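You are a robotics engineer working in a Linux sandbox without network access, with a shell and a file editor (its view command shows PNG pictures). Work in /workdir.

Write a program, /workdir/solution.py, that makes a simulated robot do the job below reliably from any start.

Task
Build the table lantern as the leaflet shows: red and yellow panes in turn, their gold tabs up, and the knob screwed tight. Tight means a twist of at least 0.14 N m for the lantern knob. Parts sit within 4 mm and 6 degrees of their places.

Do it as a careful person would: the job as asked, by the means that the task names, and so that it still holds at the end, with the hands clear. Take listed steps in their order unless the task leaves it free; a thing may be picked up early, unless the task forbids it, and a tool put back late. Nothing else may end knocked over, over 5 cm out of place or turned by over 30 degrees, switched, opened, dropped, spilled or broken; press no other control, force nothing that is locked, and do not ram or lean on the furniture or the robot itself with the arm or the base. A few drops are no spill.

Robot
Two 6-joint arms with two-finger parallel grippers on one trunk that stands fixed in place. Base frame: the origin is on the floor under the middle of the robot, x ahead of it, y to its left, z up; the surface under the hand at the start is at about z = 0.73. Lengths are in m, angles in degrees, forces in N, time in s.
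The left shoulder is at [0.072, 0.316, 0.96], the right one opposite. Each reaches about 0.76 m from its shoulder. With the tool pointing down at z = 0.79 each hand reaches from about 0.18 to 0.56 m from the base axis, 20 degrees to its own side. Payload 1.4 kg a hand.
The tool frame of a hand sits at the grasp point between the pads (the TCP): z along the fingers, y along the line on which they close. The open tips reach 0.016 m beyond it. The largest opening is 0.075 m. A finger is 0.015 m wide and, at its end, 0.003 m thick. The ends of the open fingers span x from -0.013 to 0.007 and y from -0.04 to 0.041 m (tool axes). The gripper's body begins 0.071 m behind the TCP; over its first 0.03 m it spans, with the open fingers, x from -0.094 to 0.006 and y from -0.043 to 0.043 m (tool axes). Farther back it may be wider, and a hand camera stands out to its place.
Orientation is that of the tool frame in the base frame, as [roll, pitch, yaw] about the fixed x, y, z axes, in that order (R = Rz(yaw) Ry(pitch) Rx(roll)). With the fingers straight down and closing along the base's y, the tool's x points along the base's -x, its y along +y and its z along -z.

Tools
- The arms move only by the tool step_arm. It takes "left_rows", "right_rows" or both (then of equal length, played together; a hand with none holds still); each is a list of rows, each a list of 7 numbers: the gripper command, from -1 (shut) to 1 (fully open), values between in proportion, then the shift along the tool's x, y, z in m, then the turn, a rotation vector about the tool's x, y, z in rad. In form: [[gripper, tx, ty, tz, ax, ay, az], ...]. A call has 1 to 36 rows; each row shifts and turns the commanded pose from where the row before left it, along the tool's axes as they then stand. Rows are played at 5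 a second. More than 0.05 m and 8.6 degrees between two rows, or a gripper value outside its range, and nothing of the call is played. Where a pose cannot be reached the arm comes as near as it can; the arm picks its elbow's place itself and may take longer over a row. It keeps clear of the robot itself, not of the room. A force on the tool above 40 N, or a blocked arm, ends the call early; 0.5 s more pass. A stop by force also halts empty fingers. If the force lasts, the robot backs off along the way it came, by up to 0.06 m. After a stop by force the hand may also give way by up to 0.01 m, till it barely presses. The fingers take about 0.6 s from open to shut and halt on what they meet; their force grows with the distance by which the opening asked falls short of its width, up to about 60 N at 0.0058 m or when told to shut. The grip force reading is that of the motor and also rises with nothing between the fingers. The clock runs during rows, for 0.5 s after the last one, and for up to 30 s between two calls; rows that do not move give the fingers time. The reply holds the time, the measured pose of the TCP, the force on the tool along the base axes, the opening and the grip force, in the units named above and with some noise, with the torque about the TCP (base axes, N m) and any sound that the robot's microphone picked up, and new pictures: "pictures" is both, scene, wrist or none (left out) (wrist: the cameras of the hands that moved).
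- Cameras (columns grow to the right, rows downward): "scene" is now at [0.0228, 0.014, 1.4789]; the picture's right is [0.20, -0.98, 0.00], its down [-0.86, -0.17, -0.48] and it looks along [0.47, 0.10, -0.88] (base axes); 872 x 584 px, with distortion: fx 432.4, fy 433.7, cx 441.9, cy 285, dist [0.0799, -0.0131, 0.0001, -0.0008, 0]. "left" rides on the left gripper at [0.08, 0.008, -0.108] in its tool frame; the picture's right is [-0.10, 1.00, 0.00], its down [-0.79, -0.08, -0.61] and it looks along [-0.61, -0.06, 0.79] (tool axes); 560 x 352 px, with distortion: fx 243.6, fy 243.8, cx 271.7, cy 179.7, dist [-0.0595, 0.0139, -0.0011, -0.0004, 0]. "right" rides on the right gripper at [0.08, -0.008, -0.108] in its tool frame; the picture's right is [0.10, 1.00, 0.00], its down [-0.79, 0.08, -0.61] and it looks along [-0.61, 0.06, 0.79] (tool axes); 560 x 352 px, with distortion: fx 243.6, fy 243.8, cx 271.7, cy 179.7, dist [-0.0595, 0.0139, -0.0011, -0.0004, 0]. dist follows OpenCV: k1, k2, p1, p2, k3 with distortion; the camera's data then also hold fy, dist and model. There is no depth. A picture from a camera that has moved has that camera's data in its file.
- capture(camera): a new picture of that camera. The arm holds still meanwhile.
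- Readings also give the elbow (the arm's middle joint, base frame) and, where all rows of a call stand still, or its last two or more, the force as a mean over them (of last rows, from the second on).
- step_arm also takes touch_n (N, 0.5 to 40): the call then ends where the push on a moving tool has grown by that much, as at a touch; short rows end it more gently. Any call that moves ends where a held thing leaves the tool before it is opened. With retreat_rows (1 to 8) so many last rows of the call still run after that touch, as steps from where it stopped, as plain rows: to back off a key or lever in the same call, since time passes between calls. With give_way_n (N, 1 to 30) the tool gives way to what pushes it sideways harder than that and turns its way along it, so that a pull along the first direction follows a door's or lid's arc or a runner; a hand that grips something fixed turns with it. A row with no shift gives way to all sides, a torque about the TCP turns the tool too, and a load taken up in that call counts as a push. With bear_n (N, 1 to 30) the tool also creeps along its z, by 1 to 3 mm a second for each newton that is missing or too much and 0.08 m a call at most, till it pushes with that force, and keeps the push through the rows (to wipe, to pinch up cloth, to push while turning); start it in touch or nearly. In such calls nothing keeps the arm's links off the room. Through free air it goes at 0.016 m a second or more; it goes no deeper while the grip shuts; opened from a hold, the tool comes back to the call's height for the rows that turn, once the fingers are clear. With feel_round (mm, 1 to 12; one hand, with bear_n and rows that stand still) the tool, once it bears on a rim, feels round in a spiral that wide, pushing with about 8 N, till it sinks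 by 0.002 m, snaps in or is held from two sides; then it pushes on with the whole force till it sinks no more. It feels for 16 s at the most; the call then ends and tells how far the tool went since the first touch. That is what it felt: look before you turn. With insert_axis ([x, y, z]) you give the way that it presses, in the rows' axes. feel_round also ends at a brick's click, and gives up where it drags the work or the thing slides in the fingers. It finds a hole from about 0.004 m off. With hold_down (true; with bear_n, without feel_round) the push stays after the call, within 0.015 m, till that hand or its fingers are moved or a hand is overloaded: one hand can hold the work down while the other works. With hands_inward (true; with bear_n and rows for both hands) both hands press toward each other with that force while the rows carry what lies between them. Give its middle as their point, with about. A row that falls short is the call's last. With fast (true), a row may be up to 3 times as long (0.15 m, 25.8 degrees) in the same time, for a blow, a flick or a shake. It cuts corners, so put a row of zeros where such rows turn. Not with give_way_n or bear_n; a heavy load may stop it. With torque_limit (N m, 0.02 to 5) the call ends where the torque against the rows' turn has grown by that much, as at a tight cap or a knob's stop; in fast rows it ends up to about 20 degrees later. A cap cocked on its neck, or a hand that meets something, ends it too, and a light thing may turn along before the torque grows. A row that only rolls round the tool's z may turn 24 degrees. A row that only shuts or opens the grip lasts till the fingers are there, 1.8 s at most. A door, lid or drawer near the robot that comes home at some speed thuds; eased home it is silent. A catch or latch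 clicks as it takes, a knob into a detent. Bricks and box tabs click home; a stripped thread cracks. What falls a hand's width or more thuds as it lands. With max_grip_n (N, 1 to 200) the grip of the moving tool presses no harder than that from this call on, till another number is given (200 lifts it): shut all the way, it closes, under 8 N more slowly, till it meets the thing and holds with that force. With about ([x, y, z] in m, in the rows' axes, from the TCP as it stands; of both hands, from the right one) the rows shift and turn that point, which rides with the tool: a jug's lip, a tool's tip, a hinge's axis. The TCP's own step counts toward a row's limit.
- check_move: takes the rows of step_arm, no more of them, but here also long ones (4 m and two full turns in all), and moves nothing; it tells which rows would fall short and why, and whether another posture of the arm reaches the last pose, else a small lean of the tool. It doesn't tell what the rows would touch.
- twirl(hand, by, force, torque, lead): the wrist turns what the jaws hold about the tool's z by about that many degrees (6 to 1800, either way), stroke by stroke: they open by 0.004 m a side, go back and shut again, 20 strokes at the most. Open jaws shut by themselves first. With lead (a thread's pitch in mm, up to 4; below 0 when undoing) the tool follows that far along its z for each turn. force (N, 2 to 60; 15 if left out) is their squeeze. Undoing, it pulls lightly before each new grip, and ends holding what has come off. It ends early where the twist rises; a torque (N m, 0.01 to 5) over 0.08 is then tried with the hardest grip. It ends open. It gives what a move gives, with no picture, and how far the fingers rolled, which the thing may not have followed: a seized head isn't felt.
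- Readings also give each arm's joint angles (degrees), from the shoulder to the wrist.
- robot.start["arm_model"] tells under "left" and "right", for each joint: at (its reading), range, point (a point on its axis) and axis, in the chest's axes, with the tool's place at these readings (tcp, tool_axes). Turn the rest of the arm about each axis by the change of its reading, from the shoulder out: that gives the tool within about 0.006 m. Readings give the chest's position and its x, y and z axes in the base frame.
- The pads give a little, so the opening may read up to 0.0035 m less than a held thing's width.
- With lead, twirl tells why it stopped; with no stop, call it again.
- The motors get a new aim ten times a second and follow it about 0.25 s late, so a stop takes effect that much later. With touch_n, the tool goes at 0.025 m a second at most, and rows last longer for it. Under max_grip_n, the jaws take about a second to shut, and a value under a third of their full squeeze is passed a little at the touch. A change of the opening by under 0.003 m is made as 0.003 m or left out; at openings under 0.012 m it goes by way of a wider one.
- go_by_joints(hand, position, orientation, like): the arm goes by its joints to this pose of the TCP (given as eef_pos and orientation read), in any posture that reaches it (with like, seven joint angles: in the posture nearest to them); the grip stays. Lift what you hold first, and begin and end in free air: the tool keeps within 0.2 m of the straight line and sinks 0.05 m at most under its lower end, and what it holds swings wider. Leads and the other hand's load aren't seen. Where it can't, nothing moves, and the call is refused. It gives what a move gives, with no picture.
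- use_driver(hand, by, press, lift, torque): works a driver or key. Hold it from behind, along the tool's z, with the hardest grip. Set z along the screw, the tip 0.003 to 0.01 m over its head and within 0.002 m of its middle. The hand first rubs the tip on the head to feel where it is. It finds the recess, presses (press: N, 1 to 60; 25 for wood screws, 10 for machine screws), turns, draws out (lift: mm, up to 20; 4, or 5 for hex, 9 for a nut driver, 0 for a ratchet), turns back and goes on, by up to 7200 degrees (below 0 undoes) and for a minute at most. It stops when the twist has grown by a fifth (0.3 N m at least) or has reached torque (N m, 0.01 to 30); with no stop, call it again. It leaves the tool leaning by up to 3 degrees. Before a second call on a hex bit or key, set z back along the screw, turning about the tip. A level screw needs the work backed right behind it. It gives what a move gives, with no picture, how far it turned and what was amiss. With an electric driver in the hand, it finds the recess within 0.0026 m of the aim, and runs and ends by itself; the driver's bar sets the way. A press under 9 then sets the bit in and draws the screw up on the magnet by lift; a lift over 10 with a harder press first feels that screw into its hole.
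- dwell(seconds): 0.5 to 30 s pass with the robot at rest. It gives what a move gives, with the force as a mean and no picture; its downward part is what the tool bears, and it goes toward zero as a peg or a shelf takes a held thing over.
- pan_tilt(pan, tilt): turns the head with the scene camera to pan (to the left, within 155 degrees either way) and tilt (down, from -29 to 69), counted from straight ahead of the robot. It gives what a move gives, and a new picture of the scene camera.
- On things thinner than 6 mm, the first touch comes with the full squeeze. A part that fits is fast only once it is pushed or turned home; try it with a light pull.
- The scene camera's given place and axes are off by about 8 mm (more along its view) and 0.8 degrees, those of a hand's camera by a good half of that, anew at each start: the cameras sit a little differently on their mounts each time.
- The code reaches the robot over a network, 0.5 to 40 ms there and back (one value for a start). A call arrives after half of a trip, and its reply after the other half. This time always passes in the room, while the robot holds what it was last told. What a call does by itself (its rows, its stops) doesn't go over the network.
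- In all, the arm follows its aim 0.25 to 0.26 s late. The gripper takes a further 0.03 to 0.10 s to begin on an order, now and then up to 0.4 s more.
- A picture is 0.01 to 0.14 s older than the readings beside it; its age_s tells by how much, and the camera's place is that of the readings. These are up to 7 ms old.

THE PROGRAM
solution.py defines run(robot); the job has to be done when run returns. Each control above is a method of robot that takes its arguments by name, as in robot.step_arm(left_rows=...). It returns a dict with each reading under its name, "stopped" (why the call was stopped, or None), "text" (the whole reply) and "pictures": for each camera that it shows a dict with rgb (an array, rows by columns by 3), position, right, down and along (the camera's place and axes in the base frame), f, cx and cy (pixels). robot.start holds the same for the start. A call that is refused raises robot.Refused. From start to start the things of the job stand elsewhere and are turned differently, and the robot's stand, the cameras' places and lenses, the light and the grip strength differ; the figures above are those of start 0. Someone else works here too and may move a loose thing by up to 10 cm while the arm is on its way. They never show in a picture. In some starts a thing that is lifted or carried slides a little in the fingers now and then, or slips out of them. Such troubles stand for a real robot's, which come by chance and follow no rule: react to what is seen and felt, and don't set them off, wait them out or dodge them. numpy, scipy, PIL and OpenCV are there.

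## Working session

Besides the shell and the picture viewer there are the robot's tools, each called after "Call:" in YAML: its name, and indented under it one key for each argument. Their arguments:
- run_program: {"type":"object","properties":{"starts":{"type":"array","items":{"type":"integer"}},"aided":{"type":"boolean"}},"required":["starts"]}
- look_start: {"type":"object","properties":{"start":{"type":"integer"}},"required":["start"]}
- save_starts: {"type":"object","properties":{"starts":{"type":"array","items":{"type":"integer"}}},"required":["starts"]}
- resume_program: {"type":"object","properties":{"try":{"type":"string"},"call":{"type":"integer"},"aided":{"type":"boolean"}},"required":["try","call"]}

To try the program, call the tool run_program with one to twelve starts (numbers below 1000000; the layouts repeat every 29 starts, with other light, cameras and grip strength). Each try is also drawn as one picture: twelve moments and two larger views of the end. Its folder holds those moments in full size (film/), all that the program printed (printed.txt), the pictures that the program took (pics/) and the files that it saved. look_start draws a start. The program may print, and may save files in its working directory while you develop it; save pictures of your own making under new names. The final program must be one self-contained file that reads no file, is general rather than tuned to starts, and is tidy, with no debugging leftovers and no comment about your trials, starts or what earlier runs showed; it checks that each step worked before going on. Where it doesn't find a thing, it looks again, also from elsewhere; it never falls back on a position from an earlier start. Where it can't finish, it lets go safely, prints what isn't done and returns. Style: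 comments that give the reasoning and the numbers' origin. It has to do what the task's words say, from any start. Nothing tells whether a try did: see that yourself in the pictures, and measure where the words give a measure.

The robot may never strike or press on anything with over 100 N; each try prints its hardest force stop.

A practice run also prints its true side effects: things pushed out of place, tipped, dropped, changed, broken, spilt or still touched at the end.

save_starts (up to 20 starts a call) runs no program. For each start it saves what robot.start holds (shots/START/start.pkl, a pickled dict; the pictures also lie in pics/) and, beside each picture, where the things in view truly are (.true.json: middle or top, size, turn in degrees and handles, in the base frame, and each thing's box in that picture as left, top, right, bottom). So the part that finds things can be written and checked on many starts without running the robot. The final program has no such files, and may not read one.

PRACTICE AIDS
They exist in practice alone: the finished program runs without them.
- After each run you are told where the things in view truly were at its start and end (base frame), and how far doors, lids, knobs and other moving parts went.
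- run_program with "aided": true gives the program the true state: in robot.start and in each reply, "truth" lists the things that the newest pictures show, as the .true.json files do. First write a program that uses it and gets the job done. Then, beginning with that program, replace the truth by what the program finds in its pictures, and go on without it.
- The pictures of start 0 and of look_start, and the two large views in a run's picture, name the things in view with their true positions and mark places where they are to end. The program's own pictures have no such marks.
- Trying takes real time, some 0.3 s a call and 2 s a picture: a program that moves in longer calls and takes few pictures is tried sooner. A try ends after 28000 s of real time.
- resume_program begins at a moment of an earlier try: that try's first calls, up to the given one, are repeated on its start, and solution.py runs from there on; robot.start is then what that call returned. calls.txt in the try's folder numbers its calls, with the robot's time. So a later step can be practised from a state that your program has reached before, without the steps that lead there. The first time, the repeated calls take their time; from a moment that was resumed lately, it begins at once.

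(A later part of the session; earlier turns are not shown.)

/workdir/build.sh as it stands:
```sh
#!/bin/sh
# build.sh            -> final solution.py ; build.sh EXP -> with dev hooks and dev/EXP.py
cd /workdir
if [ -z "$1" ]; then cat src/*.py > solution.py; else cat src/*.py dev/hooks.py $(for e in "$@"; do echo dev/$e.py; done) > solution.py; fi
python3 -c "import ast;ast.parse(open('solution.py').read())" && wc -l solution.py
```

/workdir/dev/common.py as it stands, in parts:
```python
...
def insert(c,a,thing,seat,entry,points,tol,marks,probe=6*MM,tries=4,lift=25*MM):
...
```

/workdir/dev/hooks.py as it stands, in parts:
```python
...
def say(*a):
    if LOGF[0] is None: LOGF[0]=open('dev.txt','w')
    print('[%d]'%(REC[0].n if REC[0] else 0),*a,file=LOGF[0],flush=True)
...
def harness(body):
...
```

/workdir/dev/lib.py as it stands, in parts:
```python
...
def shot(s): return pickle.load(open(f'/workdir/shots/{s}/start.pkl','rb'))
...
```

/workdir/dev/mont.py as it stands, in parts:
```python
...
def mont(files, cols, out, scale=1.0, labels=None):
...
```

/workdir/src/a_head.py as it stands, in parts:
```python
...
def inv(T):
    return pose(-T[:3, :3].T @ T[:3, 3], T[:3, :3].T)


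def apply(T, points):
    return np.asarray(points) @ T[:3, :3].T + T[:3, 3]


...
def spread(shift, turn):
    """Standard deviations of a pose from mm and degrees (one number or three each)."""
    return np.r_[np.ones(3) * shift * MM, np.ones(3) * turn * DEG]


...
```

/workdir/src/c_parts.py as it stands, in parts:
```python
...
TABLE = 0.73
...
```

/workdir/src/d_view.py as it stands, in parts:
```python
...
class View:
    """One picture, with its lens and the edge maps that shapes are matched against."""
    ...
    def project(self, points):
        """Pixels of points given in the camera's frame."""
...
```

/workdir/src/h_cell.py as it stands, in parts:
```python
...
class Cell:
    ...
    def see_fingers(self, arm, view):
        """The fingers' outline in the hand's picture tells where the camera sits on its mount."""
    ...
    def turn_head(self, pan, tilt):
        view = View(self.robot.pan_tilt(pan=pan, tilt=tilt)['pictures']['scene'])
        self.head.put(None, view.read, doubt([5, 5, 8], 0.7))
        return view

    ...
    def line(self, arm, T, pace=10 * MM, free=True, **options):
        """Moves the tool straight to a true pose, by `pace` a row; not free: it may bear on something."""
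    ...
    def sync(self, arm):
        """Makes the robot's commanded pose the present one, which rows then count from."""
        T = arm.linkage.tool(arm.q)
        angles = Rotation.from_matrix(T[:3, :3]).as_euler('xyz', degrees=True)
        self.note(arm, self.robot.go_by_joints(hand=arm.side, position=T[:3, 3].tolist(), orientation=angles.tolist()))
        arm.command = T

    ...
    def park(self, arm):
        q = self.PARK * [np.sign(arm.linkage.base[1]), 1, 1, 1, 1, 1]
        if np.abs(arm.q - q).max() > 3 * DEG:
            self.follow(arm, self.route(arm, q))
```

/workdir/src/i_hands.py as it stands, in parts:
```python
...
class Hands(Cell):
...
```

```bash
cd /workdir; for f in e3 e5 e6 e9 e10 e11 e12 e13 e14 fake lib ov cmp; do echo "#### $f"; cat dev/$f.py; done
```

```text
#### e3
def body(robot):
    c=begin(robot); L,R=c.arms
    f=c.foot.world()[:3,3]
    a=L; h=np.arctan2(*(f-a.linkage.base)[1::-1])
    for dz,dh,p in [(0.24,0,40),(0.2,25,35)]:
        c.travel(a,grasp(f+dz*Z-0.04*heading(h),h+dh*DEG,p*DEG)); c.look(a.camera,c.things[:2])
    goal=pose([0.35,0.06,TABLE],(-92+20)*DEG*Z)
    hold,goal,m=c.choose(L,c.foot,grasps(mm(0,0,37),ALL,(5,15)),0.062,0.02,goal[None],0.02,margin=0.003)
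    c.take(L,c.foot,hold,0.0494,0.062,60,0.025,6.0,[c.crown]); say(state(L)); c.inspect(L,c.foot,[c.crown]); say(show(c.foot.world()))
    c.line(L,raised(goal,0.02)@inv(c.foot.T),5*MM); c.inspect(L,c.foot,[c.crown]); say(state(L),show(c.foot.world()))
    c.line(L,raised(goal,-0.004)@inv(c.foot.T),3*MM,free=False); say(state(L),show(c.foot.world()))
    c.release(L,c.foot,0.062,None,flat(c.foot.world()),spread([3,3,.15],[.05,.05,2]),spread([8,8,0],[0,0,5]),0.08); c.look(L.camera,[c.crown,c.foot]); say('foot',show(c.foot.world()))
    c.park(L); c.look(c.head,c.things[:4])
    checkpoint(c,'foot')
    hold,goal,m=c.choose(a,c.candle,grasps(mm(0,0,55),ALL,(15,25,35)),0.055,0.05,c.foot.world()@pose(FLOOR*Z)@spins(24),0.03)
    c.take(a,c.candle,hold,0.038,0.055,20,0.05,0.6,[c.foot]); say(state(a))
    rel=inv(c.foot.world())@goal
    say('candle down',res(c.lower(a,c.candle,c.foot,rel,0.012,O,0.6*MM,[c.foot])),state(a))
    c.release(a,c.candle,0.055,c.foot,rel,spread([.7,.7,3],[1,1,0]),np.zeros(6),0.06); c.look(a.camera,[c.foot,c.candle]); say('candle',show(c.candle.T))
    checkpoint(c,'candle')
    for k in range(6):
        post,rel=do_post(c,a)
        if k==0:
            T=a.world()
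            for z in (0.006,0.012,-0.005,-0.012,-0.02,0.006,0.012,-0.005):
                c.line(a,raised(T,z),2*MM,free=False); say('pull',z,show(inv(c.foot.world()@rel)@post.world()),state(a))
        c.release(a,post,0.032,c.foot,rel,spread([.7,.7,3],[2,2,0]),np.zeros(6),0.06); c.look(a.camera,[c.foot,post]);c.look(c.head,[c.foot,post]); say('post',show(inv(rel)@post.T))
    c.park(a); c.look(c.head,[c.foot]+c.posts)
    checkpoint(c,'posts')
run=harness(body)
#### e5
def body(robot):
    c=upgrade(restore('/workdir/runs/008_start27/cp_candle.pkl')); L,R=c.arms; a=L
    c.watch(R,c.foot.world()[:3,3]+0.11*Z); say('watch',R.q/DEG,show(R.world())); c.look(R.camera,[c.foot,c.crown,c.candle])
    for k in range(6): do_post(c,a)
    c.park(R); c.watch(L,c.foot.world()[:3,3]+0.13*Z); say('watch',L.q/DEG,show(L.world())); c.look(c.head,[c.foot]+c.posts)
    checkpoint(c,'posts')
    do_crown(c,R); c.park(R); c.look(c.head,[c.foot,c.crown]); say('crown',show(c.crown.T))
    checkpoint(c,'crown')
run=harness(body)
#### e6
KINDS=[(grasps(mm(0,0,147),(90,270),range(20,50,5)),0.060,0.072,20),(grasps(mm(0,0,147),(0,180),range(10,45,5)),0.005,0.022,40)]
def plan_panes(c,a):
    todo=sorted([p for p in c.panes if p.parent is c.rack],key=lambda p:np.linalg.norm(p.world()[:2,3]-a.linkage.base[:2]))
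    M=np.zeros((2,6,6))
    for j,(H,*_) in enumerate(KINDS):
      for i,p in enumerate(todo):
        t=c.reach(a,p.world()@H,(0,0.04))
        for k,S in enumerate(SLOTS):
            g=(c.foot.world()@S@pose(FLOOR*Z)@spins(2))[:,None]@H
            M[j,i,k]=np.minimum(t,c.reach(a,g,(0,0.075,0.155))).max()
    J=M.argmax(0); M=M.max(0); say((M/DEG).round(0))
    best=max((q for q in itertools.permutations(range(6)) if len({(p.colour=='f')^(k%2) for p,k in zip(todo,q)})==1),key=lambda q:sorted(M[range(6),q]))
    return list(zip(todo,best,J[range(6),best]))
def do_pane(c,a,p,k,j):
    H,w,op,sq=KINDS[j]; up=pose(6*MM*Z)
    hold,goal,m=c.choose(a,p,H,op,0.035,c.foot.world()@SLOTS[k]@pose(FLOOR*Z)@up@spins(2),0.150,margin=0.001); say('pane',k,j,'merit',m/DEG,show(p.world()@hold),show(goal@hold))
    c.take(a,p,hold,w,op,sq,0.035,0.3,[c.foot,c.rack]); say(state(a))
    rel=inv(c.foot.world())@goal@inv(up); pts=mm((-30,0,0),(30,0,0))
    insert(c,a,p,rel,0.140,pts,0.7*MM,[c.foot,c.crown],lift=14*MM)
    tool=lambda h: raised(c.foot.world()@rel,h)@inv(p.T)
    c.line(a,tool(0.075),4*MM,free=False); say('  half',off(c,p,c.foot.world()@rel),state(a))
    c.line(a,tool(0.018),4*MM,free=False); c.inspect(a,[c.foot,c.crown,p]); say('  low',off(c,p,c.foot.world()@rel),state(a))
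    c.line(a,tool(0.005),2*MM,free=False); say('  in',off(c,p,c.foot.world()@rel),state(a))
    c.release(a,p,op,c.foot,rel,doubt([.7,.5,.5],[.3,.3,.5]),doubt([1,2,6],[2,.3,1]),0.05); c.inspect(a,[c.foot,c.crown,p]); say('  pane',off(c,p,c.foot.world()@rel))
def body(robot):
    c=upgrade(restore('/workdir/runs/011_start27/cp_crown.pkl')); L,R=c.arms; a=L
    for n,(p,k,j) in enumerate(plan_panes(c,a)):
        do_pane(c,a,p,k,j); checkpoint(c,'pane%d'%n)
run=harness(body)
#### e9
def body(robot):
    c=upgrade(restore('/workdir/runs/013_start27/cp_pane5.pkl')); L,R=c.arms; a=R
    c.roof.put(None,pose([0.583,-0.159,TABLE],-6*DEG*Z),doubt([2,2,.15],[.05,.05,1]),doubt([4,4,0],[0,0,3]))
    k=Thing(c.belief,'knob',knob_shape()); c.knob=k; c.things.append(k)
    k.put(None,lying([0.321,-0.304,0.744],-172*DEG),doubt([.2,3,3],[8,.5,0],pose(0.018*Z)),doubt([0,5,5],[15,0,0],pose(0.018*Z)))
    c.park(L); c.look(c.head,[c.foot,c.crown,c.roof,k])
    do_roof(c,a); checkpoint(c,'roof')
    turn_knob(c,a,np.array([0.38,-0.27,TABLE])); stand_knob(c,a,[0.42,-0.25,TABLE]); checkpoint(c,'up')
run=harness(body)
#### e10
def body(robot):
    c=upgrade(restore('/workdir/runs/017_start27/cp_up.pkl')); L,R=c.arms; a=R; k=c.knob
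    c.roof.put(c.foot,pose(0.1585*Z,yaw_of(c.roof.T)*Z),doubt([1,1,.5],[.3,.3,1.5]),doubt([3,3,6],[3,3,2]))
    stud=lambda: c.roof.world()@pose(0.099*Z)
    out=np.arctan2(*(stud()[:3,3]-a.linkage.base)[1::-1]); P=35; S=55
    holds=grasps(mm(0,0,11.5),ALL,[P])
    takes=k.world()@holds; hold=holds[np.argmax(c.reach(a,takes,(0,0.05)))]
    c.take(a,k,hold,0.028,0.05,20,0.05,0.2,[c.foot]); say(state(a),wrench(a))
    # goal: tool facing out+S
    want=grasps(mm(0,0,11.5),[out/DEG+S],[P])[0]@inv(hold)
    tool=lambda h: pose(stud()[:3,3]+h*Z)@want@inv(k.T)
    say('q',a.joints_for(tool(0))/DEG)
    c.watch(L,stud()[:3,3]-0.03*Z)
    c.travel(a,tool(0.02)); c.inspect(a,[c.crown,c.roof,k])
    c.line(a,tool(0.006),4*MM); c.inspect(a,[c.crown,c.roof,k])
    c.settle(a,tool(0.003),apply(k.T,O),0.5*MM); say('above',off(c,k,stud()@want)); c.inspect(a,[c.roof,k]); say('above',off(c,k,stud()@want))
    checkpoint(c,'above')
    for h in (-0.003,-0.007):
        c.line(a,tool(h),2*MM,free=False); say('probe',h,off(c,k,stud()@want),state(a),wrench(a)); c.inspect(a,[c.roof,k]); say('   ',off(c,k,stud()@want))
    checkpoint(c,'on')
    for n in range(4):
        c.follow(a,arc(c,a,stud()[:3,3],-27*DEG,0.001)); say('turn',mmv((inv(stud())@k.world())[:3,3]),state(a),wrench(a))
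    c.inspect(a,[c.roof,k]); say('   ',mmv((inv(stud())@k.world())[:3,3]))
    checkpoint(c,'turned')
run=harness(body)
#### e11
def body(robot):
    c=upgrade(restore('/workdir/runs/018_start27/cp_above.pkl')); L,R=c.arms; a=R; k=c.knob
    stud=lambda: c.roof.world()@pose(0.099*Z)
    T=a.world(); P=k.world()[:3,3]; want=pose(turn=yaw_of(k.world())*Z)
    c.line(a,raised(T,0.03)); c.line(a,raised(pose(P)@pose(turn=50*DEG*X)@pose(-P)@T,0.04))
    o=spy(c,L,k.world()[:3,3],[(f,d,p) for p in (-20,-10,0) for d in (0.17,0.19,0.21,0.24) for f in (-70,-60,-80,-50,-90)],25*MM); say(o[0][1])
    c.travel(L,o[0][0]); c.look(L.camera,[c.roof,k])
    o=spy(c,L,stud()[:3,3],[(f,d,p) for p in (10,20,0) for d in (0.21,0.24,0.27,0.3) for f in (-10,0,10,-20)]); say(o[0][1])
    c.travel(L,o[0][0])
    c.line(a,raised(T,0.03)); a.weight=0.3
    tool=lambda h: pose(stud()[:3,3]+h*Z)@want@inv(k.T)
    rel=lambda: mmv(k.world()[:3,3]-stud()[:3,3])
    c.line(a,tool(0.006),4*MM); c.inspect(a,[c.crown,c.roof,k]); say('high',rel())
    c.settle(a,tool(0.002),apply(k.T,O),0.4*MM); say('above',rel()); c.inspect(a,[c.roof,k]); say('above',rel())
    c.settle(a,tool(0.001),apply(k.T,O),0.4*MM); say('above',rel())
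    checkpoint(c,'above')
    for h in (-0.002,-0.005,-0.008):
        c.line(a,tool(h),2*MM,free=False); say('probe',h,rel(),state(a),wrench(a)); c.inspect(a,[c.roof,k]); say('   ',rel())
    checkpoint(c,'on')
run=harness(body)
#### e12
def body(robot):
    c=upgrade(restore('/workdir/runs/019_start27/cp_on.pkl')); L,R=c.arms; a=R; k=c.knob
    c.roof.shape=roof_shape(False); c.roof.slip=FIXED; k.slip=FIXED
    boss=lambda: c.roof.world()@pose(0.0865*Z)
    out=np.arctan2(*(boss()[:3,3]-a.linkage.base)[1::-1]); S=55*DEG
    hold=grasps(mm(0,0,11.5),[0],[35])[0]
    rel=lambda: mmv(k.world()[:3,3]-boss()[:3,3])
    c.park(L)
    for n in range(7):
        centre=k.world()[:3,3].copy()
        for j in range(2):
            sweep(c,a,centre,hold,out+S-j*S,out-j*S,-0.001,-0.001); say('turn',n,j,rel(),state(a),wrench(a))
        c.look(a.camera,[c.roof,k]); say('   ',rel(),truth_of('knob'),truth_of('roof'))
        c.relax(a); c.set_jaws(a,0.040)
        k.pass_to(c.roof,doubt([.5,.5,.5],[1,1,0]),FIXED)
        centre=k.world()[:3,3].copy()
        sweep(c,a,centre,hold,out-S,out+S,0,0)
        c.look(a.camera,[c.roof,k]); say('  open',rel(),truth_of('knob'))
        T=pose(k.world()[:3,3],(out+S)*Z)@hold
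        say('  off',mmv(step_between(T,a.world())[:3]))
        c.settle(a,T,mm((0,0,8)),1.0*MM); c.relax(a)
        checkpoint(c,'s%d'%n)
        c.set_jaws(a,0,max_grip_n=20); k.pass_to(a,doubt([.5,1,.5],[1,1,0]),FIXED); say('  shut',state(a),wrench(a))
run=harness(body)
#### e13
def body(robot):
    c=upgrade(restore('/workdir/runs/021_start27/cp_s6.pkl')); L,R=c.arms; a=R; k=c.knob
    c.roof.shape=roof_shape(False)
    boss=lambda: c.roof.world()@pose(0.0865*Z)
    out=np.arctan2(*(boss()[:3,3]-a.linkage.base)[1::-1]); S=62*DEG
    hold=grasps(mm(0,0,11.5),[0],[35])[0]
    rel=lambda: mmv(k.world()[:3,3]-boss()[:3,3])
    centre=k.world()[:3,3].copy(); sweep(c,a,centre,hold,out+55*DEG,out+S,0,0); bias=np.zeros(3); tight=0
    for n in range(20):
        centre=k.world()[:3,3].copy()
        c.set_jaws(a,0,max_grip_n=15); g=a.gap
        sweep(c,a,centre,hold,out+S,out-S,0,0)
        tq=REC[0].log[-1][2]['right_wrist_torque'][2]
        say('turn',n,mmv((a.world()@inv(hold))[:3,3]-centre),state(a),wrench(a))
        c.relax(a); c.set_jaws(a,0.038)
        sweep(c,a,centre+bias,hold,out-S,out+S,0,0)
        miss=(a.world()@inv(hold))[:3,3]-centre; bias-=0.6*miss
        c.belief.loosen(k.block,doubt([.1,.1,.4],0))
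        c.look(a.camera,[c.roof,k]); say('  open',rel(),'miss',mmv(miss),truth_of('knob'),truth_of('roof')['yaw'],(truth_of('foot') or {}).get('yaw'))
        checkpoint(c,'t%d'%n)
        tight+=tq>0.2
        if tight>=2: break
run=harness(body)
#### e14
def body(robot):
    c=upgrade(restore('/workdir/runs/022_start27/cp_t10.pkl')); L,R=c.arms; a=R; k=c.knob
    c.roof.shape=roof_shape(False)
    boss=lambda: c.roof.world()@pose(0.0865*Z)
    out=np.arctan2(*(boss()[:3,3]-a.linkage.base)[1::-1]); S=62*DEG
    hold=grasps(mm(0,0,11.5),[0],[35])[0]
    centre=k.world()[:3,3].copy()
    c.set_jaws(a,0,max_grip_n=60); say(state(a),wrench(a))
    for n in range(15):
        sweep(c,a,centre,hold,out+S-n*8*DEG,out+S-(n+1)*8*DEG,0,0)
        s=state(a),wrench(a); tq=REC[0].log[-1][2]['right_wrist_torque'][2]
        c.picture(a.camera)
        T=a.world()@inv(hold)
        say('turn',(n+1)*8,'hand %.1f'%(wrap(yaw_of(T)-out-S)/DEG),mmv(T[:3,3]-centre),*s,truth_of('knob')['yaw'],truth_of('knob')['centre'],truth_of('roof')['yaw'])
        if tq>0.7: break
    c.relax(a); c.set_jaws(a,0.04); c.line(a,raised(a.world(),0.05)); c.picture(c.head); say(truth_of('knob'),truth_of('roof'),truth_of('foot'))
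run=harness(body)
#### fake
# offline: load solution.py with a checkpoint (no robot)
import sys,pickle
G={'__name__':'sol'}
exec(compile(open('/workdir/solution.py').read(),'solution.py','exec'),G); globals().update({k:v for k,v in G.items() if not k.startswith('__')})
G['say']=print
#### lib
import sys,pickle,glob,json,os,time
sys.path.insert(0,'/workdir/dev')
SRC=sorted(glob.glob('/workdir/src/*.py'))
for f in SRC: exec(compile(open(f).read(),f,'exec'))
from mont import mont
np.set_printoptions(precision=4,suppress=True,linewidth=190)
def draw(view,items,box=None,s=2,gamma=0.7,flip=False,hiders=(),skin=()):
    img=(255*view.rgb**gamma).astype('uint8')[...,::-1]
    x0,y0,x1,y1=box if box is not None else (0,0,view.width,view.height); x0=max(int(x0),0);y0=max(int(y0),0);x1=int(x1);y1=int(y1)
    img=cv2.resize(img[y0:y1,x0:x1],None,fx=s,fy=s,interpolation=cv2.INTER_CUBIC)
    def dots(P,c):
        for u in (view.project(P)-[x0,y0]+0.5)*s-0.5: cv2.circle(img,(int(round(u[0]*8)),int(round(u[1]*8))),7 if s>2 else 3,c,-1,cv2.LINE_AA,3)
    for i,(sh,T) in enumerate(items):
        p,t=visible_edges(view,sh,T,[(a,b,-0.0003) for j,(a,b) in enumerate(items) if j!=i]+list(hiders))
        dots(apply(T,p),[(0,255,0),(255,255,0),(255,0,255)][i%3])
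    for sh,T in skin:
        P=apply(T,sh.skin); dots(P[P[:,2]>0.03],(0,255,255))
    return img[::-1,::-1].copy() if flip else img
def shot(s): return pickle.load(open(f'/workdir/shots/{s}/start.pkl','rb'))
def shot_truth(s): return json.load(open(glob.glob(f'/workdir/shots/{s}/pics/*scene.true.json')[0]))['things']
#### ov
# overlay of the observations of a run: python3 dev/ov.py RUN N [scale] -> view/ov.png
import sys; sys.path.insert(0,'/workdir/dev')
from lib import *
SH=dict(foot=foot_shape,crown=crown_shape,candle=candle_shape,post=post_shape,stand=stand_shape,pane=pane_shape,rack=rack_shape,roof=roof_shape,knob=knob_shape)
def pics_of(run):
    """call number -> picture file stem, in order of the log"""
    log=pickle.load(open(run+'/log.pkl','rb')); files=sorted(glob.glob(run+'/pics/*.png'))
    out={}
    byc={c:[f for f in files if f.endswith('_'+c+'.png') and not os.path.basename(f).startswith('000')] for c in ('left','right','scene')}
    seq={c:[] for c in byc}
    for name,kw,r in log[1:]:
        for c,p in (r.get('pictures') or {}).items(): seq[c].append((r.get('_n'),p))
    for c in byc:
        for (n,p),f in zip(seq[c][::-1],byc[c][::-1]): out[n]=(f,p)
    return out
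def view_of(f,p): return View({**p,'rgb':cv2.imread(f)[...,::-1]})
if __name__=='__main__':
    run=glob.glob('/workdir/runs/'+sys.argv[1]+'*')[0]; P=pics_of(run); obs=pickle.load(open(run+'/obs.pkl','rb'))
    ims=[]; s=int(os.environ.get('S',2))
    for n in map(int,sys.argv[2:]):
        v=view_of(*P[n]); items=[(SH[o['name'].split()[-1]](),o['T']) for o in obs if o['n']==n]
        ims.append(draw(v,items,s=s,flip='scene' not in P[n][0]))
    mont(ims,2 if len(ims)>1 else 1,'/workdir/view/ov.png',labels=sys.argv[2:])
#### cmp
# compare estimated poses with the truth in an aided run: python3 dev/cmp.py RUN name from to
import sys; sys.path.insert(0,'/workdir/dev')
from lib import *
run=glob.glob('/workdir/runs/'+sys.argv[1]+'*')[0]; name=sys.argv[2]; a,b=int(sys.argv[3]),int(sys.argv[4])
log={r.get('_n'):r for n,kw,r in pickle.load(open(run+'/log.pkl','rb'))[1:]}
H=dict(post=70.5,pane=76.5,crown=6,foot=20,candle=47,roof=49.5,knob=19)[name]
np.set_printoptions(precision=1)
for o in pickle.load(open(run+'/obs.pkl','rb')):
    if o['name']==name and a<=o['n']<=b:
        W=o['camT']@o['T']; m=apply(W,mm(0,0,H)); ts=[t for t in log[o['n']].get('truth',[]) if name in t['name']]
        if not ts: continue
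        t=min(ts,key=lambda t:np.linalg.norm(t['centre']-m))
        print(o['n'],o['cam'],o['ok'],'%.2f'%o['share'],'est',m/MM,'lean',W[:2,2]/DEG,'| est-truth',(m-t['centre'])/MM,'tilt',t['tilt'],'z',t['foot_top_z'],'yaw',t['yaw'])
```

```bash
cd /workdir
cat > dev/s1.py <<'E'
def body(robot):
    c=Hands(robot)
    for a in c.arms:
        c.see_fingers(a,View(robot.start['pictures'][a.side])); say('fingers',c.fit.share,c.fit.step/spread(1,1))
        c.sync(a); c.park(a)
    for p,t in [(0,58),(-30,62),(-70,25),(0,25),(70,35)]: c.turn_head(p,t)
    say(robot.log[-1][2]['time_s'])
run=harness(body)
E
./build.sh s1
```

```text
1274 solution.py
```

Call:
run_program:
  starts: [0,1,2,3,4,5]
  aided: true

```text
start 0: the program ran to its end; ended at 19 s after 9 calls; force stops 0; side effects: none; picture: runs/024_start0/film.png
truly, at the start (base frame, m): lantern foot middle [0.391, 0.089, 0.75], turned -84.0 degrees; battery candle middle [0.603, -0.191, 0.777], turned -112.0 degrees; lantern post middle [0.378, 0.34, 0.82], turned -180.0 degrees; lantern post middle [0.433, 0.34, 0.82], turned -180.0 degrees; lantern post middle [0.488, 0.341, 0.82], turned -180.0 degrees; lantern post middle [0.379, 0.286, 0.82], turned -180.0 degrees; lantern post middle [0.434, 0.286, 0.82], turned -180.0 degrees; lantern post middle [0.489, 0.287, 0.82], turned -180.0 degrees; fish pane middle [0.364, 0.531, 0.82], turned -116.0 degrees; blossom pane middle [0.407, 0.511, 0.82], turned -116.0 degrees; fish pane middle [0.497, 0.467, 0.82], turned -116.0 degrees; blossom pane middle [0.454, 0.488, 0.82], turned -116.0 degrees; fish pane middle [0.542, 0.446, 0.82], turned -116.0 degrees; blossom pane middle [0.587, 0.424, 0.82], turned -116.0 degrees; crown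 frame middle [0.366, -0.203, 0.736], turned -74.0 degrees; lantern roof middle [0.659, -0.37, 0.779], turned 109.0 degrees
truly, at the end (base frame, m): lantern foot middle [0.391, 0.089, 0.75], turned -84.0 degrees; battery candle middle [0.603, -0.191, 0.777], turned -112.0 degrees; lantern post middle [0.378, 0.34, 0.82], turned -180.0 degrees; lantern post middle [0.433, 0.34, 0.82], turned -180.0 degrees; lantern post middle [0.488, 0.341, 0.82], turned -180.0 degrees; lantern post middle [0.379, 0.286, 0.82], turned -180.0 degrees; lantern post middle [0.434, 0.286, 0.82], turned -180.0 degrees; lantern post middle [0.489, 0.287, 0.82], turned -180.0 degrees; fish pane middle [0.364, 0.531, 0.82], turned -116.0 degrees; blossom pane middle [0.407, 0.511, 0.82], turned -116.0 degrees; fish pane middle [0.497, 0.467, 0.82], turned -116.0 degrees; blossom pane middle [0.454, 0.488, 0.82], turned -116.0 degrees; fish pane middle [0.542, 0.446, 0.82], turned -116.0 degrees; blossom pane middle [0.587, 0.424, 0.82], turned -116.0 degrees; crown frame middle [0.366, -0.203, 0.736], turned -74.0 degrees; lantern roof middle [0.659, -0.37, 0.779], turned 109.0 degrees

start 1: the program ran to its end; ended at 19 s after 9 calls; force stops 0; side effects: none; picture: runs/024_start1/film.png
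truly, at the start (base frame, m): lantern foot middle [0.413, 0.037, 0.75], turned -176.0 degrees; battery candle middle [0.532, -0.124, 0.777], turned -70.0 degrees; lantern post middle [0.364, 0.253, 0.82], turned 176.0 degrees; lantern post middle [0.419, 0.249, 0.82], turned 176.0 degrees; lantern post middle [0.474, 0.245, 0.82], turned 176.0 degrees; lantern post middle [0.36, 0.199, 0.82], turned 176.0 degrees; lantern post middle [0.415, 0.195, 0.82], turned 176.0 degrees; lantern post middle [0.47, 0.191, 0.82], turned 176.0 degrees; fish pane middle [0.391, 0.371, 0.82], turned -87.0 degrees; blossom pane middle [0.438, 0.373, 0.82], turned -87.0 degrees; fish pane middle [0.538, 0.377, 0.82], turned -87.0 degrees; blossom pane middle [0.491, 0.375, 0.82], turned -87.0 degrees; fish pane middle [0.588, 0.38, 0.82], turned -87.0 degrees; blossom pane middle [0.638, 0.382, 0.82], turned -87.0 degrees; crown frame middle [0.297, -0.201, 0.736], turned -80.0 degrees; lantern roof middle [0.525, -0.309, 0.779], turned -82.0 degrees
truly, at the end (base frame, m): lantern foot middle [0.413, 0.037, 0.75], turned -176.0 degrees; battery candle middle [0.532, -0.124, 0.777], turned -70.0 degrees; lantern post middle [0.364, 0.253, 0.82], turned 176.0 degrees; lantern post middle [0.419, 0.249, 0.82], turned 176.0 degrees; lantern post middle [0.474, 0.245, 0.82], turned 176.0 degrees; lantern post middle [0.36, 0.199, 0.82], turned 176.0 degrees; lantern post middle [0.415, 0.195, 0.82], turned 176.0 degrees; lantern post middle [0.47, 0.191, 0.82], turned 176.0 degrees; fish pane middle [0.391, 0.371, 0.82], turned -87.0 degrees; blossom pane middle [0.438, 0.373, 0.82], turned -87.0 degrees; fish pane middle [0.538, 0.377, 0.82], turned -87.0 degrees; blossom pane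 middle [0.491, 0.375, 0.82], turned -87.0 degrees; fish pane middle [0.588, 0.38, 0.82], turned -87.0 degrees; blossom pane middle [0.638, 0.382, 0.82], turned -87.0 degrees; crown frame middle [0.297, -0.201, 0.736], turned -80.0 degrees; lantern roof middle [0.525, -0.309, 0.779], turned -82.0 degrees

start 2: the program ran to its end; ended at 20 s after 9 calls; force stops 0; side effects: none; picture: runs/024_start2/film.png
truly, at the start (base frame, m): lantern foot middle [0.443, 0.037, 0.75], turned 86.0 degrees; battery candle middle [0.602, -0.032, 0.777], turned 11.0 degrees; lantern post middle [0.416, 0.273, 0.82], turned 176.0 degrees; lantern post middle [0.471, 0.269, 0.82], turned 176.0 degrees; lantern post middle [0.526, 0.266, 0.82], turned 176.0 degrees; lantern post middle [0.412, 0.219, 0.82], turned 176.0 degrees; lantern post middle [0.467, 0.216, 0.82], turned 176.0 degrees; lantern post middle [0.522, 0.212, 0.82], turned 176.0 degrees; fish pane middle [0.438, 0.407, 0.82], turned -101.0 degrees; blossom pane middle [0.484, 0.398, 0.82], turned -101.0 degrees; fish pane middle [0.582, 0.378, 0.82], turned -101.0 degrees; blossom pane middle [0.536, 0.388, 0.82], turned -101.0 degrees; fish pane middle [0.631, 0.369, 0.82], turned -101.0 degrees; blossom pane middle [0.68, 0.359, 0.82], turned -101.0 degrees; crown frame middle [0.36, -0.215, 0.736], turned -78.0 degrees; lantern roof middle [0.528, -0.325, 0.779], turned -111.0 degrees
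truly, at the end (base frame, m): lantern foot middle [0.443, 0.037, 0.75], turned 86.0 degrees; battery candle middle [0.602, -0.032, 0.777], turned 11.0 degrees; lantern post middle [0.416, 0.273, 0.82], turned 176.0 degrees; lantern post middle [0.471, 0.269, 0.82], turned 176.0 degrees; lantern post middle [0.526, 0.266, 0.82], turned 176.0 degrees; lantern post middle [0.412, 0.219, 0.82], turned 176.0 degrees; lantern post middle [0.467, 0.216, 0.82], turned 176.0 degrees; lantern post middle [0.522, 0.212, 0.82], turned 176.0 degrees; fish pane middle [0.438, 0.407, 0.82], turned -101.0 degrees; blossom pane middle [0.484, 0.398, 0.82], turned -101.0 degrees; fish pane middle [0.582, 0.378, 0.82], turned -101.0 degrees; blossom pane middle [0.536, 0.388, 0.82], turned -101.0 degrees; fish pane middle [0.631, 0.369, 0.82], turned -101.0 degrees; blossom pane middle [0.68, 0.359, 0.82], turned -101.0 degrees; crown frame middle [0.36, -0.215, 0.736], turned -78.0 degrees; lantern roof middle [0.528, -0.325, 0.779], turned -111.0 degrees

start 3: the program ran to its end; ended at 19 s after 9 calls; force stops 0; side effects: none; picture: runs/024_start3/film.png
truly, at the start (base frame, m): lantern foot middle [0.357, 0.025, 0.75], turned -89.0 degrees; battery candle middle [0.522, -0.155, 0.777], turned 117.0 degrees; lantern post middle [0.308, 0.234, 0.82], turned -180.0 degrees; lantern post middle [0.363, 0.234, 0.82], turned -180.0 degrees; lantern post middle [0.418, 0.234, 0.82], turned -180.0 degrees; lantern post middle [0.308, 0.18, 0.82], turned -180.0 degrees; lantern post middle [0.363, 0.18, 0.82], turned -180.0 degrees; lantern post middle [0.418, 0.18, 0.82], turned -180.0 degrees; fish pane middle [0.337, 0.453, 0.82], turned -111.0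 degrees; blossom pane middle [0.381, 0.436, 0.82], turned -111.0 degrees; fish pane middle [0.475, 0.4, 0.82], turned -111.0 degrees; blossom pane middle [0.43, 0.417, 0.82], turned -111.0 degrees; fish pane middle [0.521, 0.382, 0.82], turned -111.0 degrees; blossom pane middle [0.568, 0.364, 0.82], turned -111.0 degrees; crown frame middle [0.306, -0.209, 0.736], turned -84.0 degrees; lantern roof middle [0.453, -0.398, 0.779], turned -68.0 degrees
truly, at the end (base frame, m): lantern foot middle [0.357, 0.025, 0.75], turned -89.0 degrees; battery candle middle [0.522, -0.155, 0.777], turned 117.0 degrees; lantern post middle [0.308, 0.234, 0.82], turned -180.0 degrees; lantern post middle [0.363, 0.234, 0.82], turned -180.0 degrees; lantern post middle [0.418, 0.234, 0.82], turned -180.0 degrees; lantern post middle [0.308, 0.18, 0.82], turned -180.0 degrees; lantern post middle [0.363, 0.18, 0.82], turned -180.0 degrees; lantern post middle [0.418, 0.18, 0.82], turned -180.0 degrees; fish pane middle [0.337, 0.453, 0.82], turned -111.0 degrees; blossom pane middle [0.381, 0.436, 0.82], turned -111.0 degrees; fish pane middle [0.475, 0.4, 0.82], turned -111.0 degrees; blossom pane middle [0.43, 0.417, 0.82], turned -111.0 degrees; fish pane middle [0.521, 0.382, 0.82], turned -111.0 degrees; blossom pane middle [0.568, 0.364, 0.82], turned -111.0 degrees; crown frame middle [0.306, -0.209, 0.736], turned -84.0 degrees; lantern roof middle [0.453, -0.398, 0.779], turned -68.0 degrees

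start 4: the program ran to its end; ended at 17 s after 9 calls; force stops 0; side effects: none; picture: runs/024_start4/film.png
truly, at the start (base frame, m): lantern foot middle [0.422, -0.053, 0.75], turned -103.0 degrees; battery candle middle [0.608, -0.144, 0.777], turned -145.0 degrees; lantern post middle [0.441, 0.175, 0.82], turned -180.0 degrees; lantern post middle [0.496, 0.175, 0.82], turned -180.0 degrees; lantern post middle [0.551, 0.175, 0.82], turned -180.0 degrees; lantern post middle [0.441, 0.121, 0.82], turned -180.0 degrees; lantern post middle [0.496, 0.121, 0.82], turned -180.0 degrees; lantern post middle [0.551, 0.121, 0.82], turned -180.0 degrees; fish pane middle [0.275, 0.291, 0.82], turned -75.0 degrees; blossom pane middle [0.321, 0.303, 0.82], turned -75.0 degrees; fish pane middle [0.418, 0.328, 0.82], turned -75.0 degrees; blossom pane middle [0.372, 0.317, 0.82], turned -75.0 degrees; fish pane middle [0.466, 0.341, 0.82], turned -75.0 degrees; blossom pane middle [0.514, 0.353, 0.82], turned -75.0 degrees; crown frame middle [0.359, -0.342, 0.736], turned -79.0 degrees; lantern roof middle [0.595, -0.422, 0.779], turned -63.0 degrees
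truly, at the end (base frame, m): lantern foot middle [0.422, -0.053, 0.75], turned -103.0 degrees; battery candle middle [0.608, -0.144, 0.777], turned -145.0 degrees; lantern post middle [0.441, 0.175, 0.82], turned -180.0 degrees; lantern post middle [0.496, 0.175, 0.82], turned -180.0 degrees; lantern post middle [0.551, 0.175, 0.82], turned -180.0 degrees; lantern post middle [0.441, 0.121, 0.82], turned -180.0 degrees; lantern post middle [0.496, 0.121, 0.82], turned -180.0 degrees; lantern post middle [0.551, 0.121, 0.82], turned -180.0 degrees; fish pane middle [0.275, 0.291, 0.82], turned -75.0 degrees; blossom pane middle [0.321, 0.303, 0.82], turned -75.0 degrees; fish pane middle [0.418, 0.328, 0.82], turned -75.0 degrees; blossom pane middle [0.372, 0.317, 0.82], turned -75.0 degrees; fish pane middle [0.466, 0.341, 0.82], turned -75.0 degrees; blossom pane middle [0.514, 0.353, 0.82], turned -75.0 degrees; crown frame middle [0.359, -0.342, 0.736], turned -79.0 degrees; lantern roof middle [0.595, -0.422, 0.779], turned -63.0 degrees

start 5: the program ran to its end; ended at 19 s after 9 calls; force stops 0; side effects: none; picture: runs/024_start5/film.png
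truly, at the start (base frame, m): lantern foot middle [0.375, 0.04, 0.75], turned -82.0 degrees; battery candle middle [0.536, -0.015, 0.777], turned -67.0 degrees; lantern post middle [0.266, 0.262, 0.82], turned 177.0 degrees; lantern post middle [0.321, 0.259, 0.82], turned 177.0 degrees; lantern post middle [0.375, 0.255, 0.82], turned 177.0 degrees; lantern post middle [0.262, 0.208, 0.82], turned 177.0 degrees; lantern post middle [0.317, 0.205, 0.82], turned 177.0 degrees; lantern post middle [0.372, 0.201, 0.82], turned 177.0 degrees; fish pane middle [0.259, 0.415, 0.82], turned -103.0 degrees; blossom pane middle [0.305, 0.405, 0.82], turned -103.0 degrees; fish pane middle [0.402, 0.382, 0.82], turned -103.0 degrees; blossom pane middle [0.356, 0.393, 0.82], turned -103.0 degrees; fish pane middle [0.451, 0.37, 0.82], turned -103.0 degrees; blossom pane middle [0.499, 0.359, 0.82], turned -103.0 degrees; crown frame middle [0.313, -0.282, 0.736], turned 111.0 degrees; lantern roof middle [0.573, -0.397, 0.779], turned 78.0 degrees
truly, at the end (base frame, m): lantern foot middle [0.375, 0.04, 0.75], turned -82.0 degrees; battery candle middle [0.536, -0.015, 0.777], turned -67.0 degrees; lantern post middle [0.266, 0.262, 0.82], turned 177.0 degrees; lantern post middle [0.321, 0.259, 0.82], turned 177.0 degrees; lantern post middle [0.375, 0.255, 0.82], turned 177.0 degrees; lantern post middle [0.262, 0.208, 0.82], turned 177.0 degrees; lantern post middle [0.317, 0.205, 0.82], turned 177.0 degrees; lantern post middle [0.372, 0.201, 0.82], turned 177.0 degrees; fish pane middle [0.259, 0.415, 0.82], turned -103.0 degrees; blossom pane middle [0.305, 0.405, 0.82], turned -103.0 degrees; fish pane middle [0.402, 0.382, 0.82], turned -103.0 degrees; blossom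 pane middle [0.356, 0.393, 0.82], turned -103.0 degrees; fish pane middle [0.451, 0.37, 0.82], turned -103.0 degrees; blossom pane middle [0.499, 0.359, 0.82], turned -103.0 degrees; crown frame middle [0.313, -0.282, 0.736], turned 111.0 degrees; lantern roof middle [0.573, -0.397, 0.779], turned 78.0 degrees
```

```bash
cd /workdir; ls -la --time-style=full-iso runs/024*/dev.txt; tail -qn 2 runs/024*/dev.txt
```

```text
-rw-r--r-- 1 agent agent 174 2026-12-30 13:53:33.379688646 +0000 runs/024_start0/dev.txt
-rw-r--r-- 1 agent agent 174 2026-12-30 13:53:34.079688672 +0000 runs/024_start1/dev.txt
-rw-r--r-- 1 agent agent 174 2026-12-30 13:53:33.895688665 +0000 runs/024_start2/dev.txt
-rw-r--r-- 1 agent agent 174 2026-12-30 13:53:44.467689051 +0000 runs/024_start3/dev.txt
-rw-r--r-- 1 agent agent 173 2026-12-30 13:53:32.179688602 +0000 runs/024_start4/dev.txt
-rw-r--r-- 1 agent agent 174 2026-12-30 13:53:45.283689081 +0000 runs/024_start5/dev.txt
[9] 19.0
[9] END real 16 s, cpu 1 s
[9] 18.9
[9] END real 17 s, cpu 1 s
[9] 19.6
[9] END real 17 s, cpu 1 s
[9] 18.9
[9] END real 15 s, cpu 1 s
[9] 17.3
[9] END real 15 s, cpu 1 s
[9] 18.9
[9] END real 16 s, cpu 1 s
```

```bash
cd /workdir; ls runs/024_start0/pics; cat dev/mont.py; python3 - <<'E'
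import sys,glob,cv2; sys.path.insert(0,'dev')
from mont import mont
ims=[];lab=[]
for s in range(4):
    fs=sorted(glob.glob(f'runs/024_start{s}/pics/*scene.png'))[-5:]
    for i in (0,2,3):
        ims.append(cv2.resize(cv2.imread(fs[i]),None,fx=.7,fy=.7,interpolation=cv2.INTER_AREA)); lab.append(f'{s}.{i}')
mont(ims,3,'view/m.png',labels=lab)
E
```

```text
000_left.json
000_left.png
000_right.json
000_right.png
000_scene.json
000_scene.png
007_scene.json
007_scene.png
008_scene.json
008_scene.png
009_scene.json
009_scene.png
010_scene.json
010_scene.png
011_scene.json
011_scene.png
import sys, cv2, numpy as np
def mont(files, cols, out, scale=1.0, labels=None):
    ims=[cv2.imread(f) if isinstance(f,str) else f for f in files]
    h=max(i.shape[0] for i in ims); w=max(i.shape[1] for i in ims)
    rows=(len(ims)+cols-1)//cols
    M=np.zeros((rows*h,cols*w,3),np.uint8)
    for k,i in enumerate(ims):
        r,c=divmod(k,cols); M[r*h:r*h+i.shape[0],c*w:c*w+i.shape[1]]=i
        if labels: cv2.putText(M,str(labels[k]),(c*w+5,r*h+25),0,0.8,(0,255,0),2)
    if scale!=1: M=cv2.resize(M,None,fx=scale,fy=scale,interpolation=cv2.INTER_AREA if scale<1 else cv2.INTER_CUBIC)
    cv2.imwrite(out,M)
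if __name__=='__main__':
    mont(sys.argv[4:],int(sys.argv[1]),sys.argv[3],float(sys.argv[2]))
```

View /workdir/view/m.png

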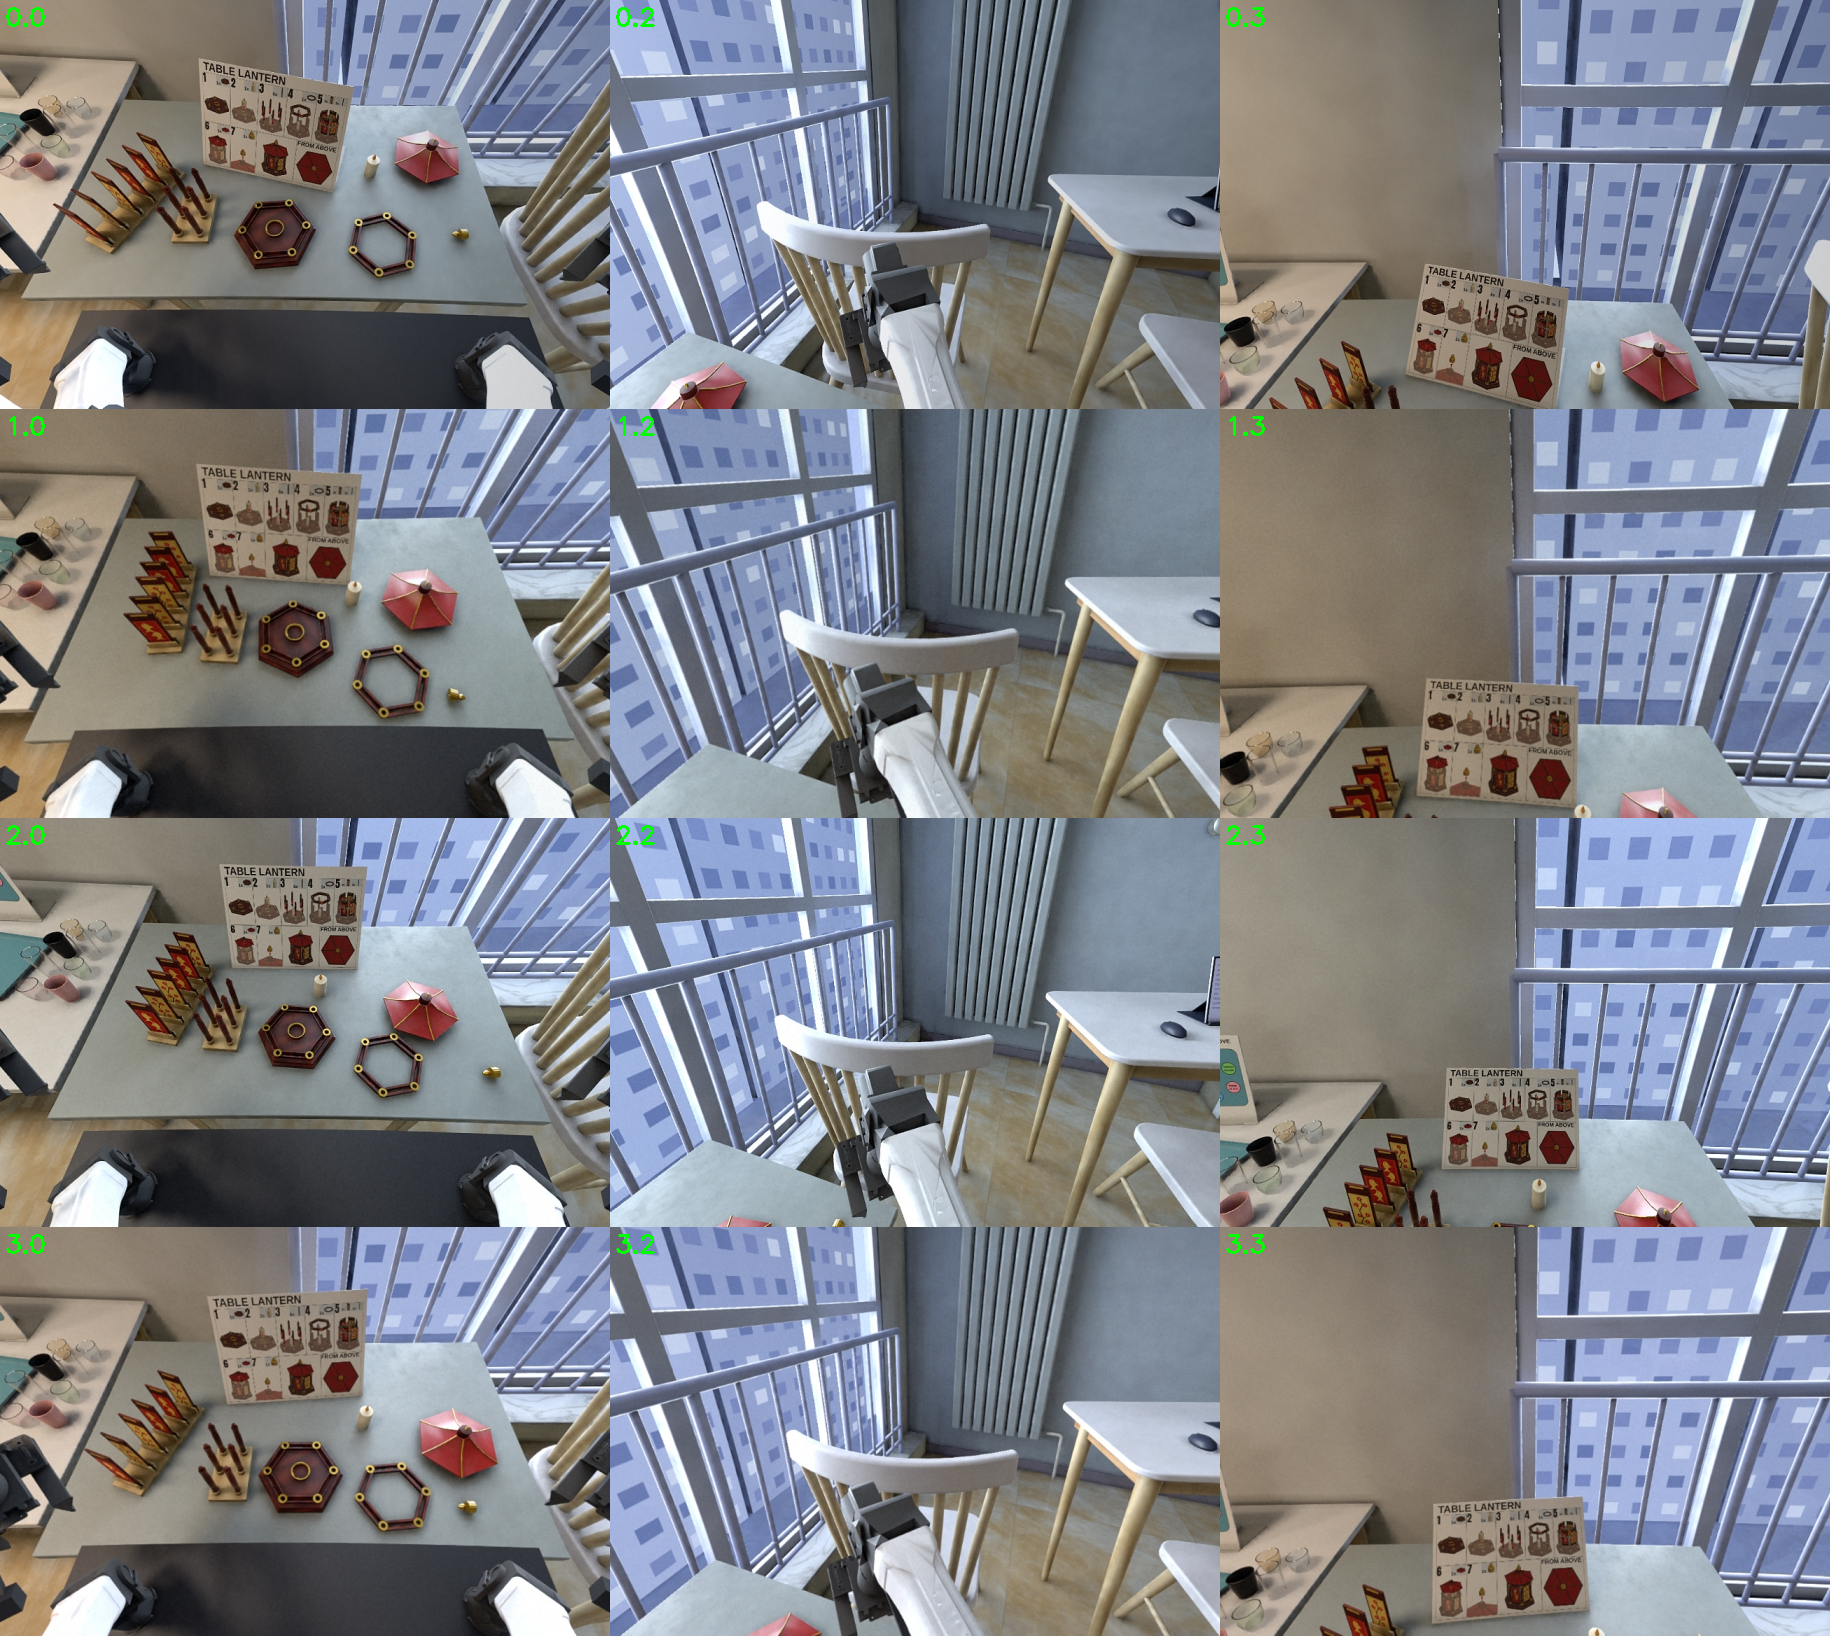

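```bash
cd /workdir; cat > dev/top.py <<'E'
import sys; sys.path.insert(0,'/workdir/dev')
from lib import *
def topdown(v,res=0.003,z=TABLE,x=(0.05,1.05),y=(-0.8,0.8)):
    xs=np.arange(x[1],x[0],-res); ys=np.arange(y[1],y[0],-res)
    P=np.stack(np.broadcast_arrays(xs[:,None],ys[None,:],z),-1)
    px=v.project(apply(inv(v.read),P))
    im=cv2.remap(v.rgb,px.astype('float32'),None,cv2.INTER_LINEAR)
    im=np.ascontiguousarray((255*im**0.8).astype('uint8')[...,::-1])
    for g in np.arange(-0.8,1.1,0.2):
        c=int((y[1]-g)/res); r=int((x[1]-g)/res)
        cv2.line(im,(c,0),(c,999),(0,255,0) if abs(g)>0.01 else (0,0,255),1); cv2.line(im,(0,r),(9999,r),(0,255,0),1)
    return im
if __name__=='__main__':
    S=list(map(int,sys.argv[1:]))
    mont([topdown(View(shot(s)['pictures']['scene']),0.004) for s in S],5,'/workdir/view/m.png',labels=S)
E
python3 dev/top.py $(seq 0 28)
```

```text
(no output)
```

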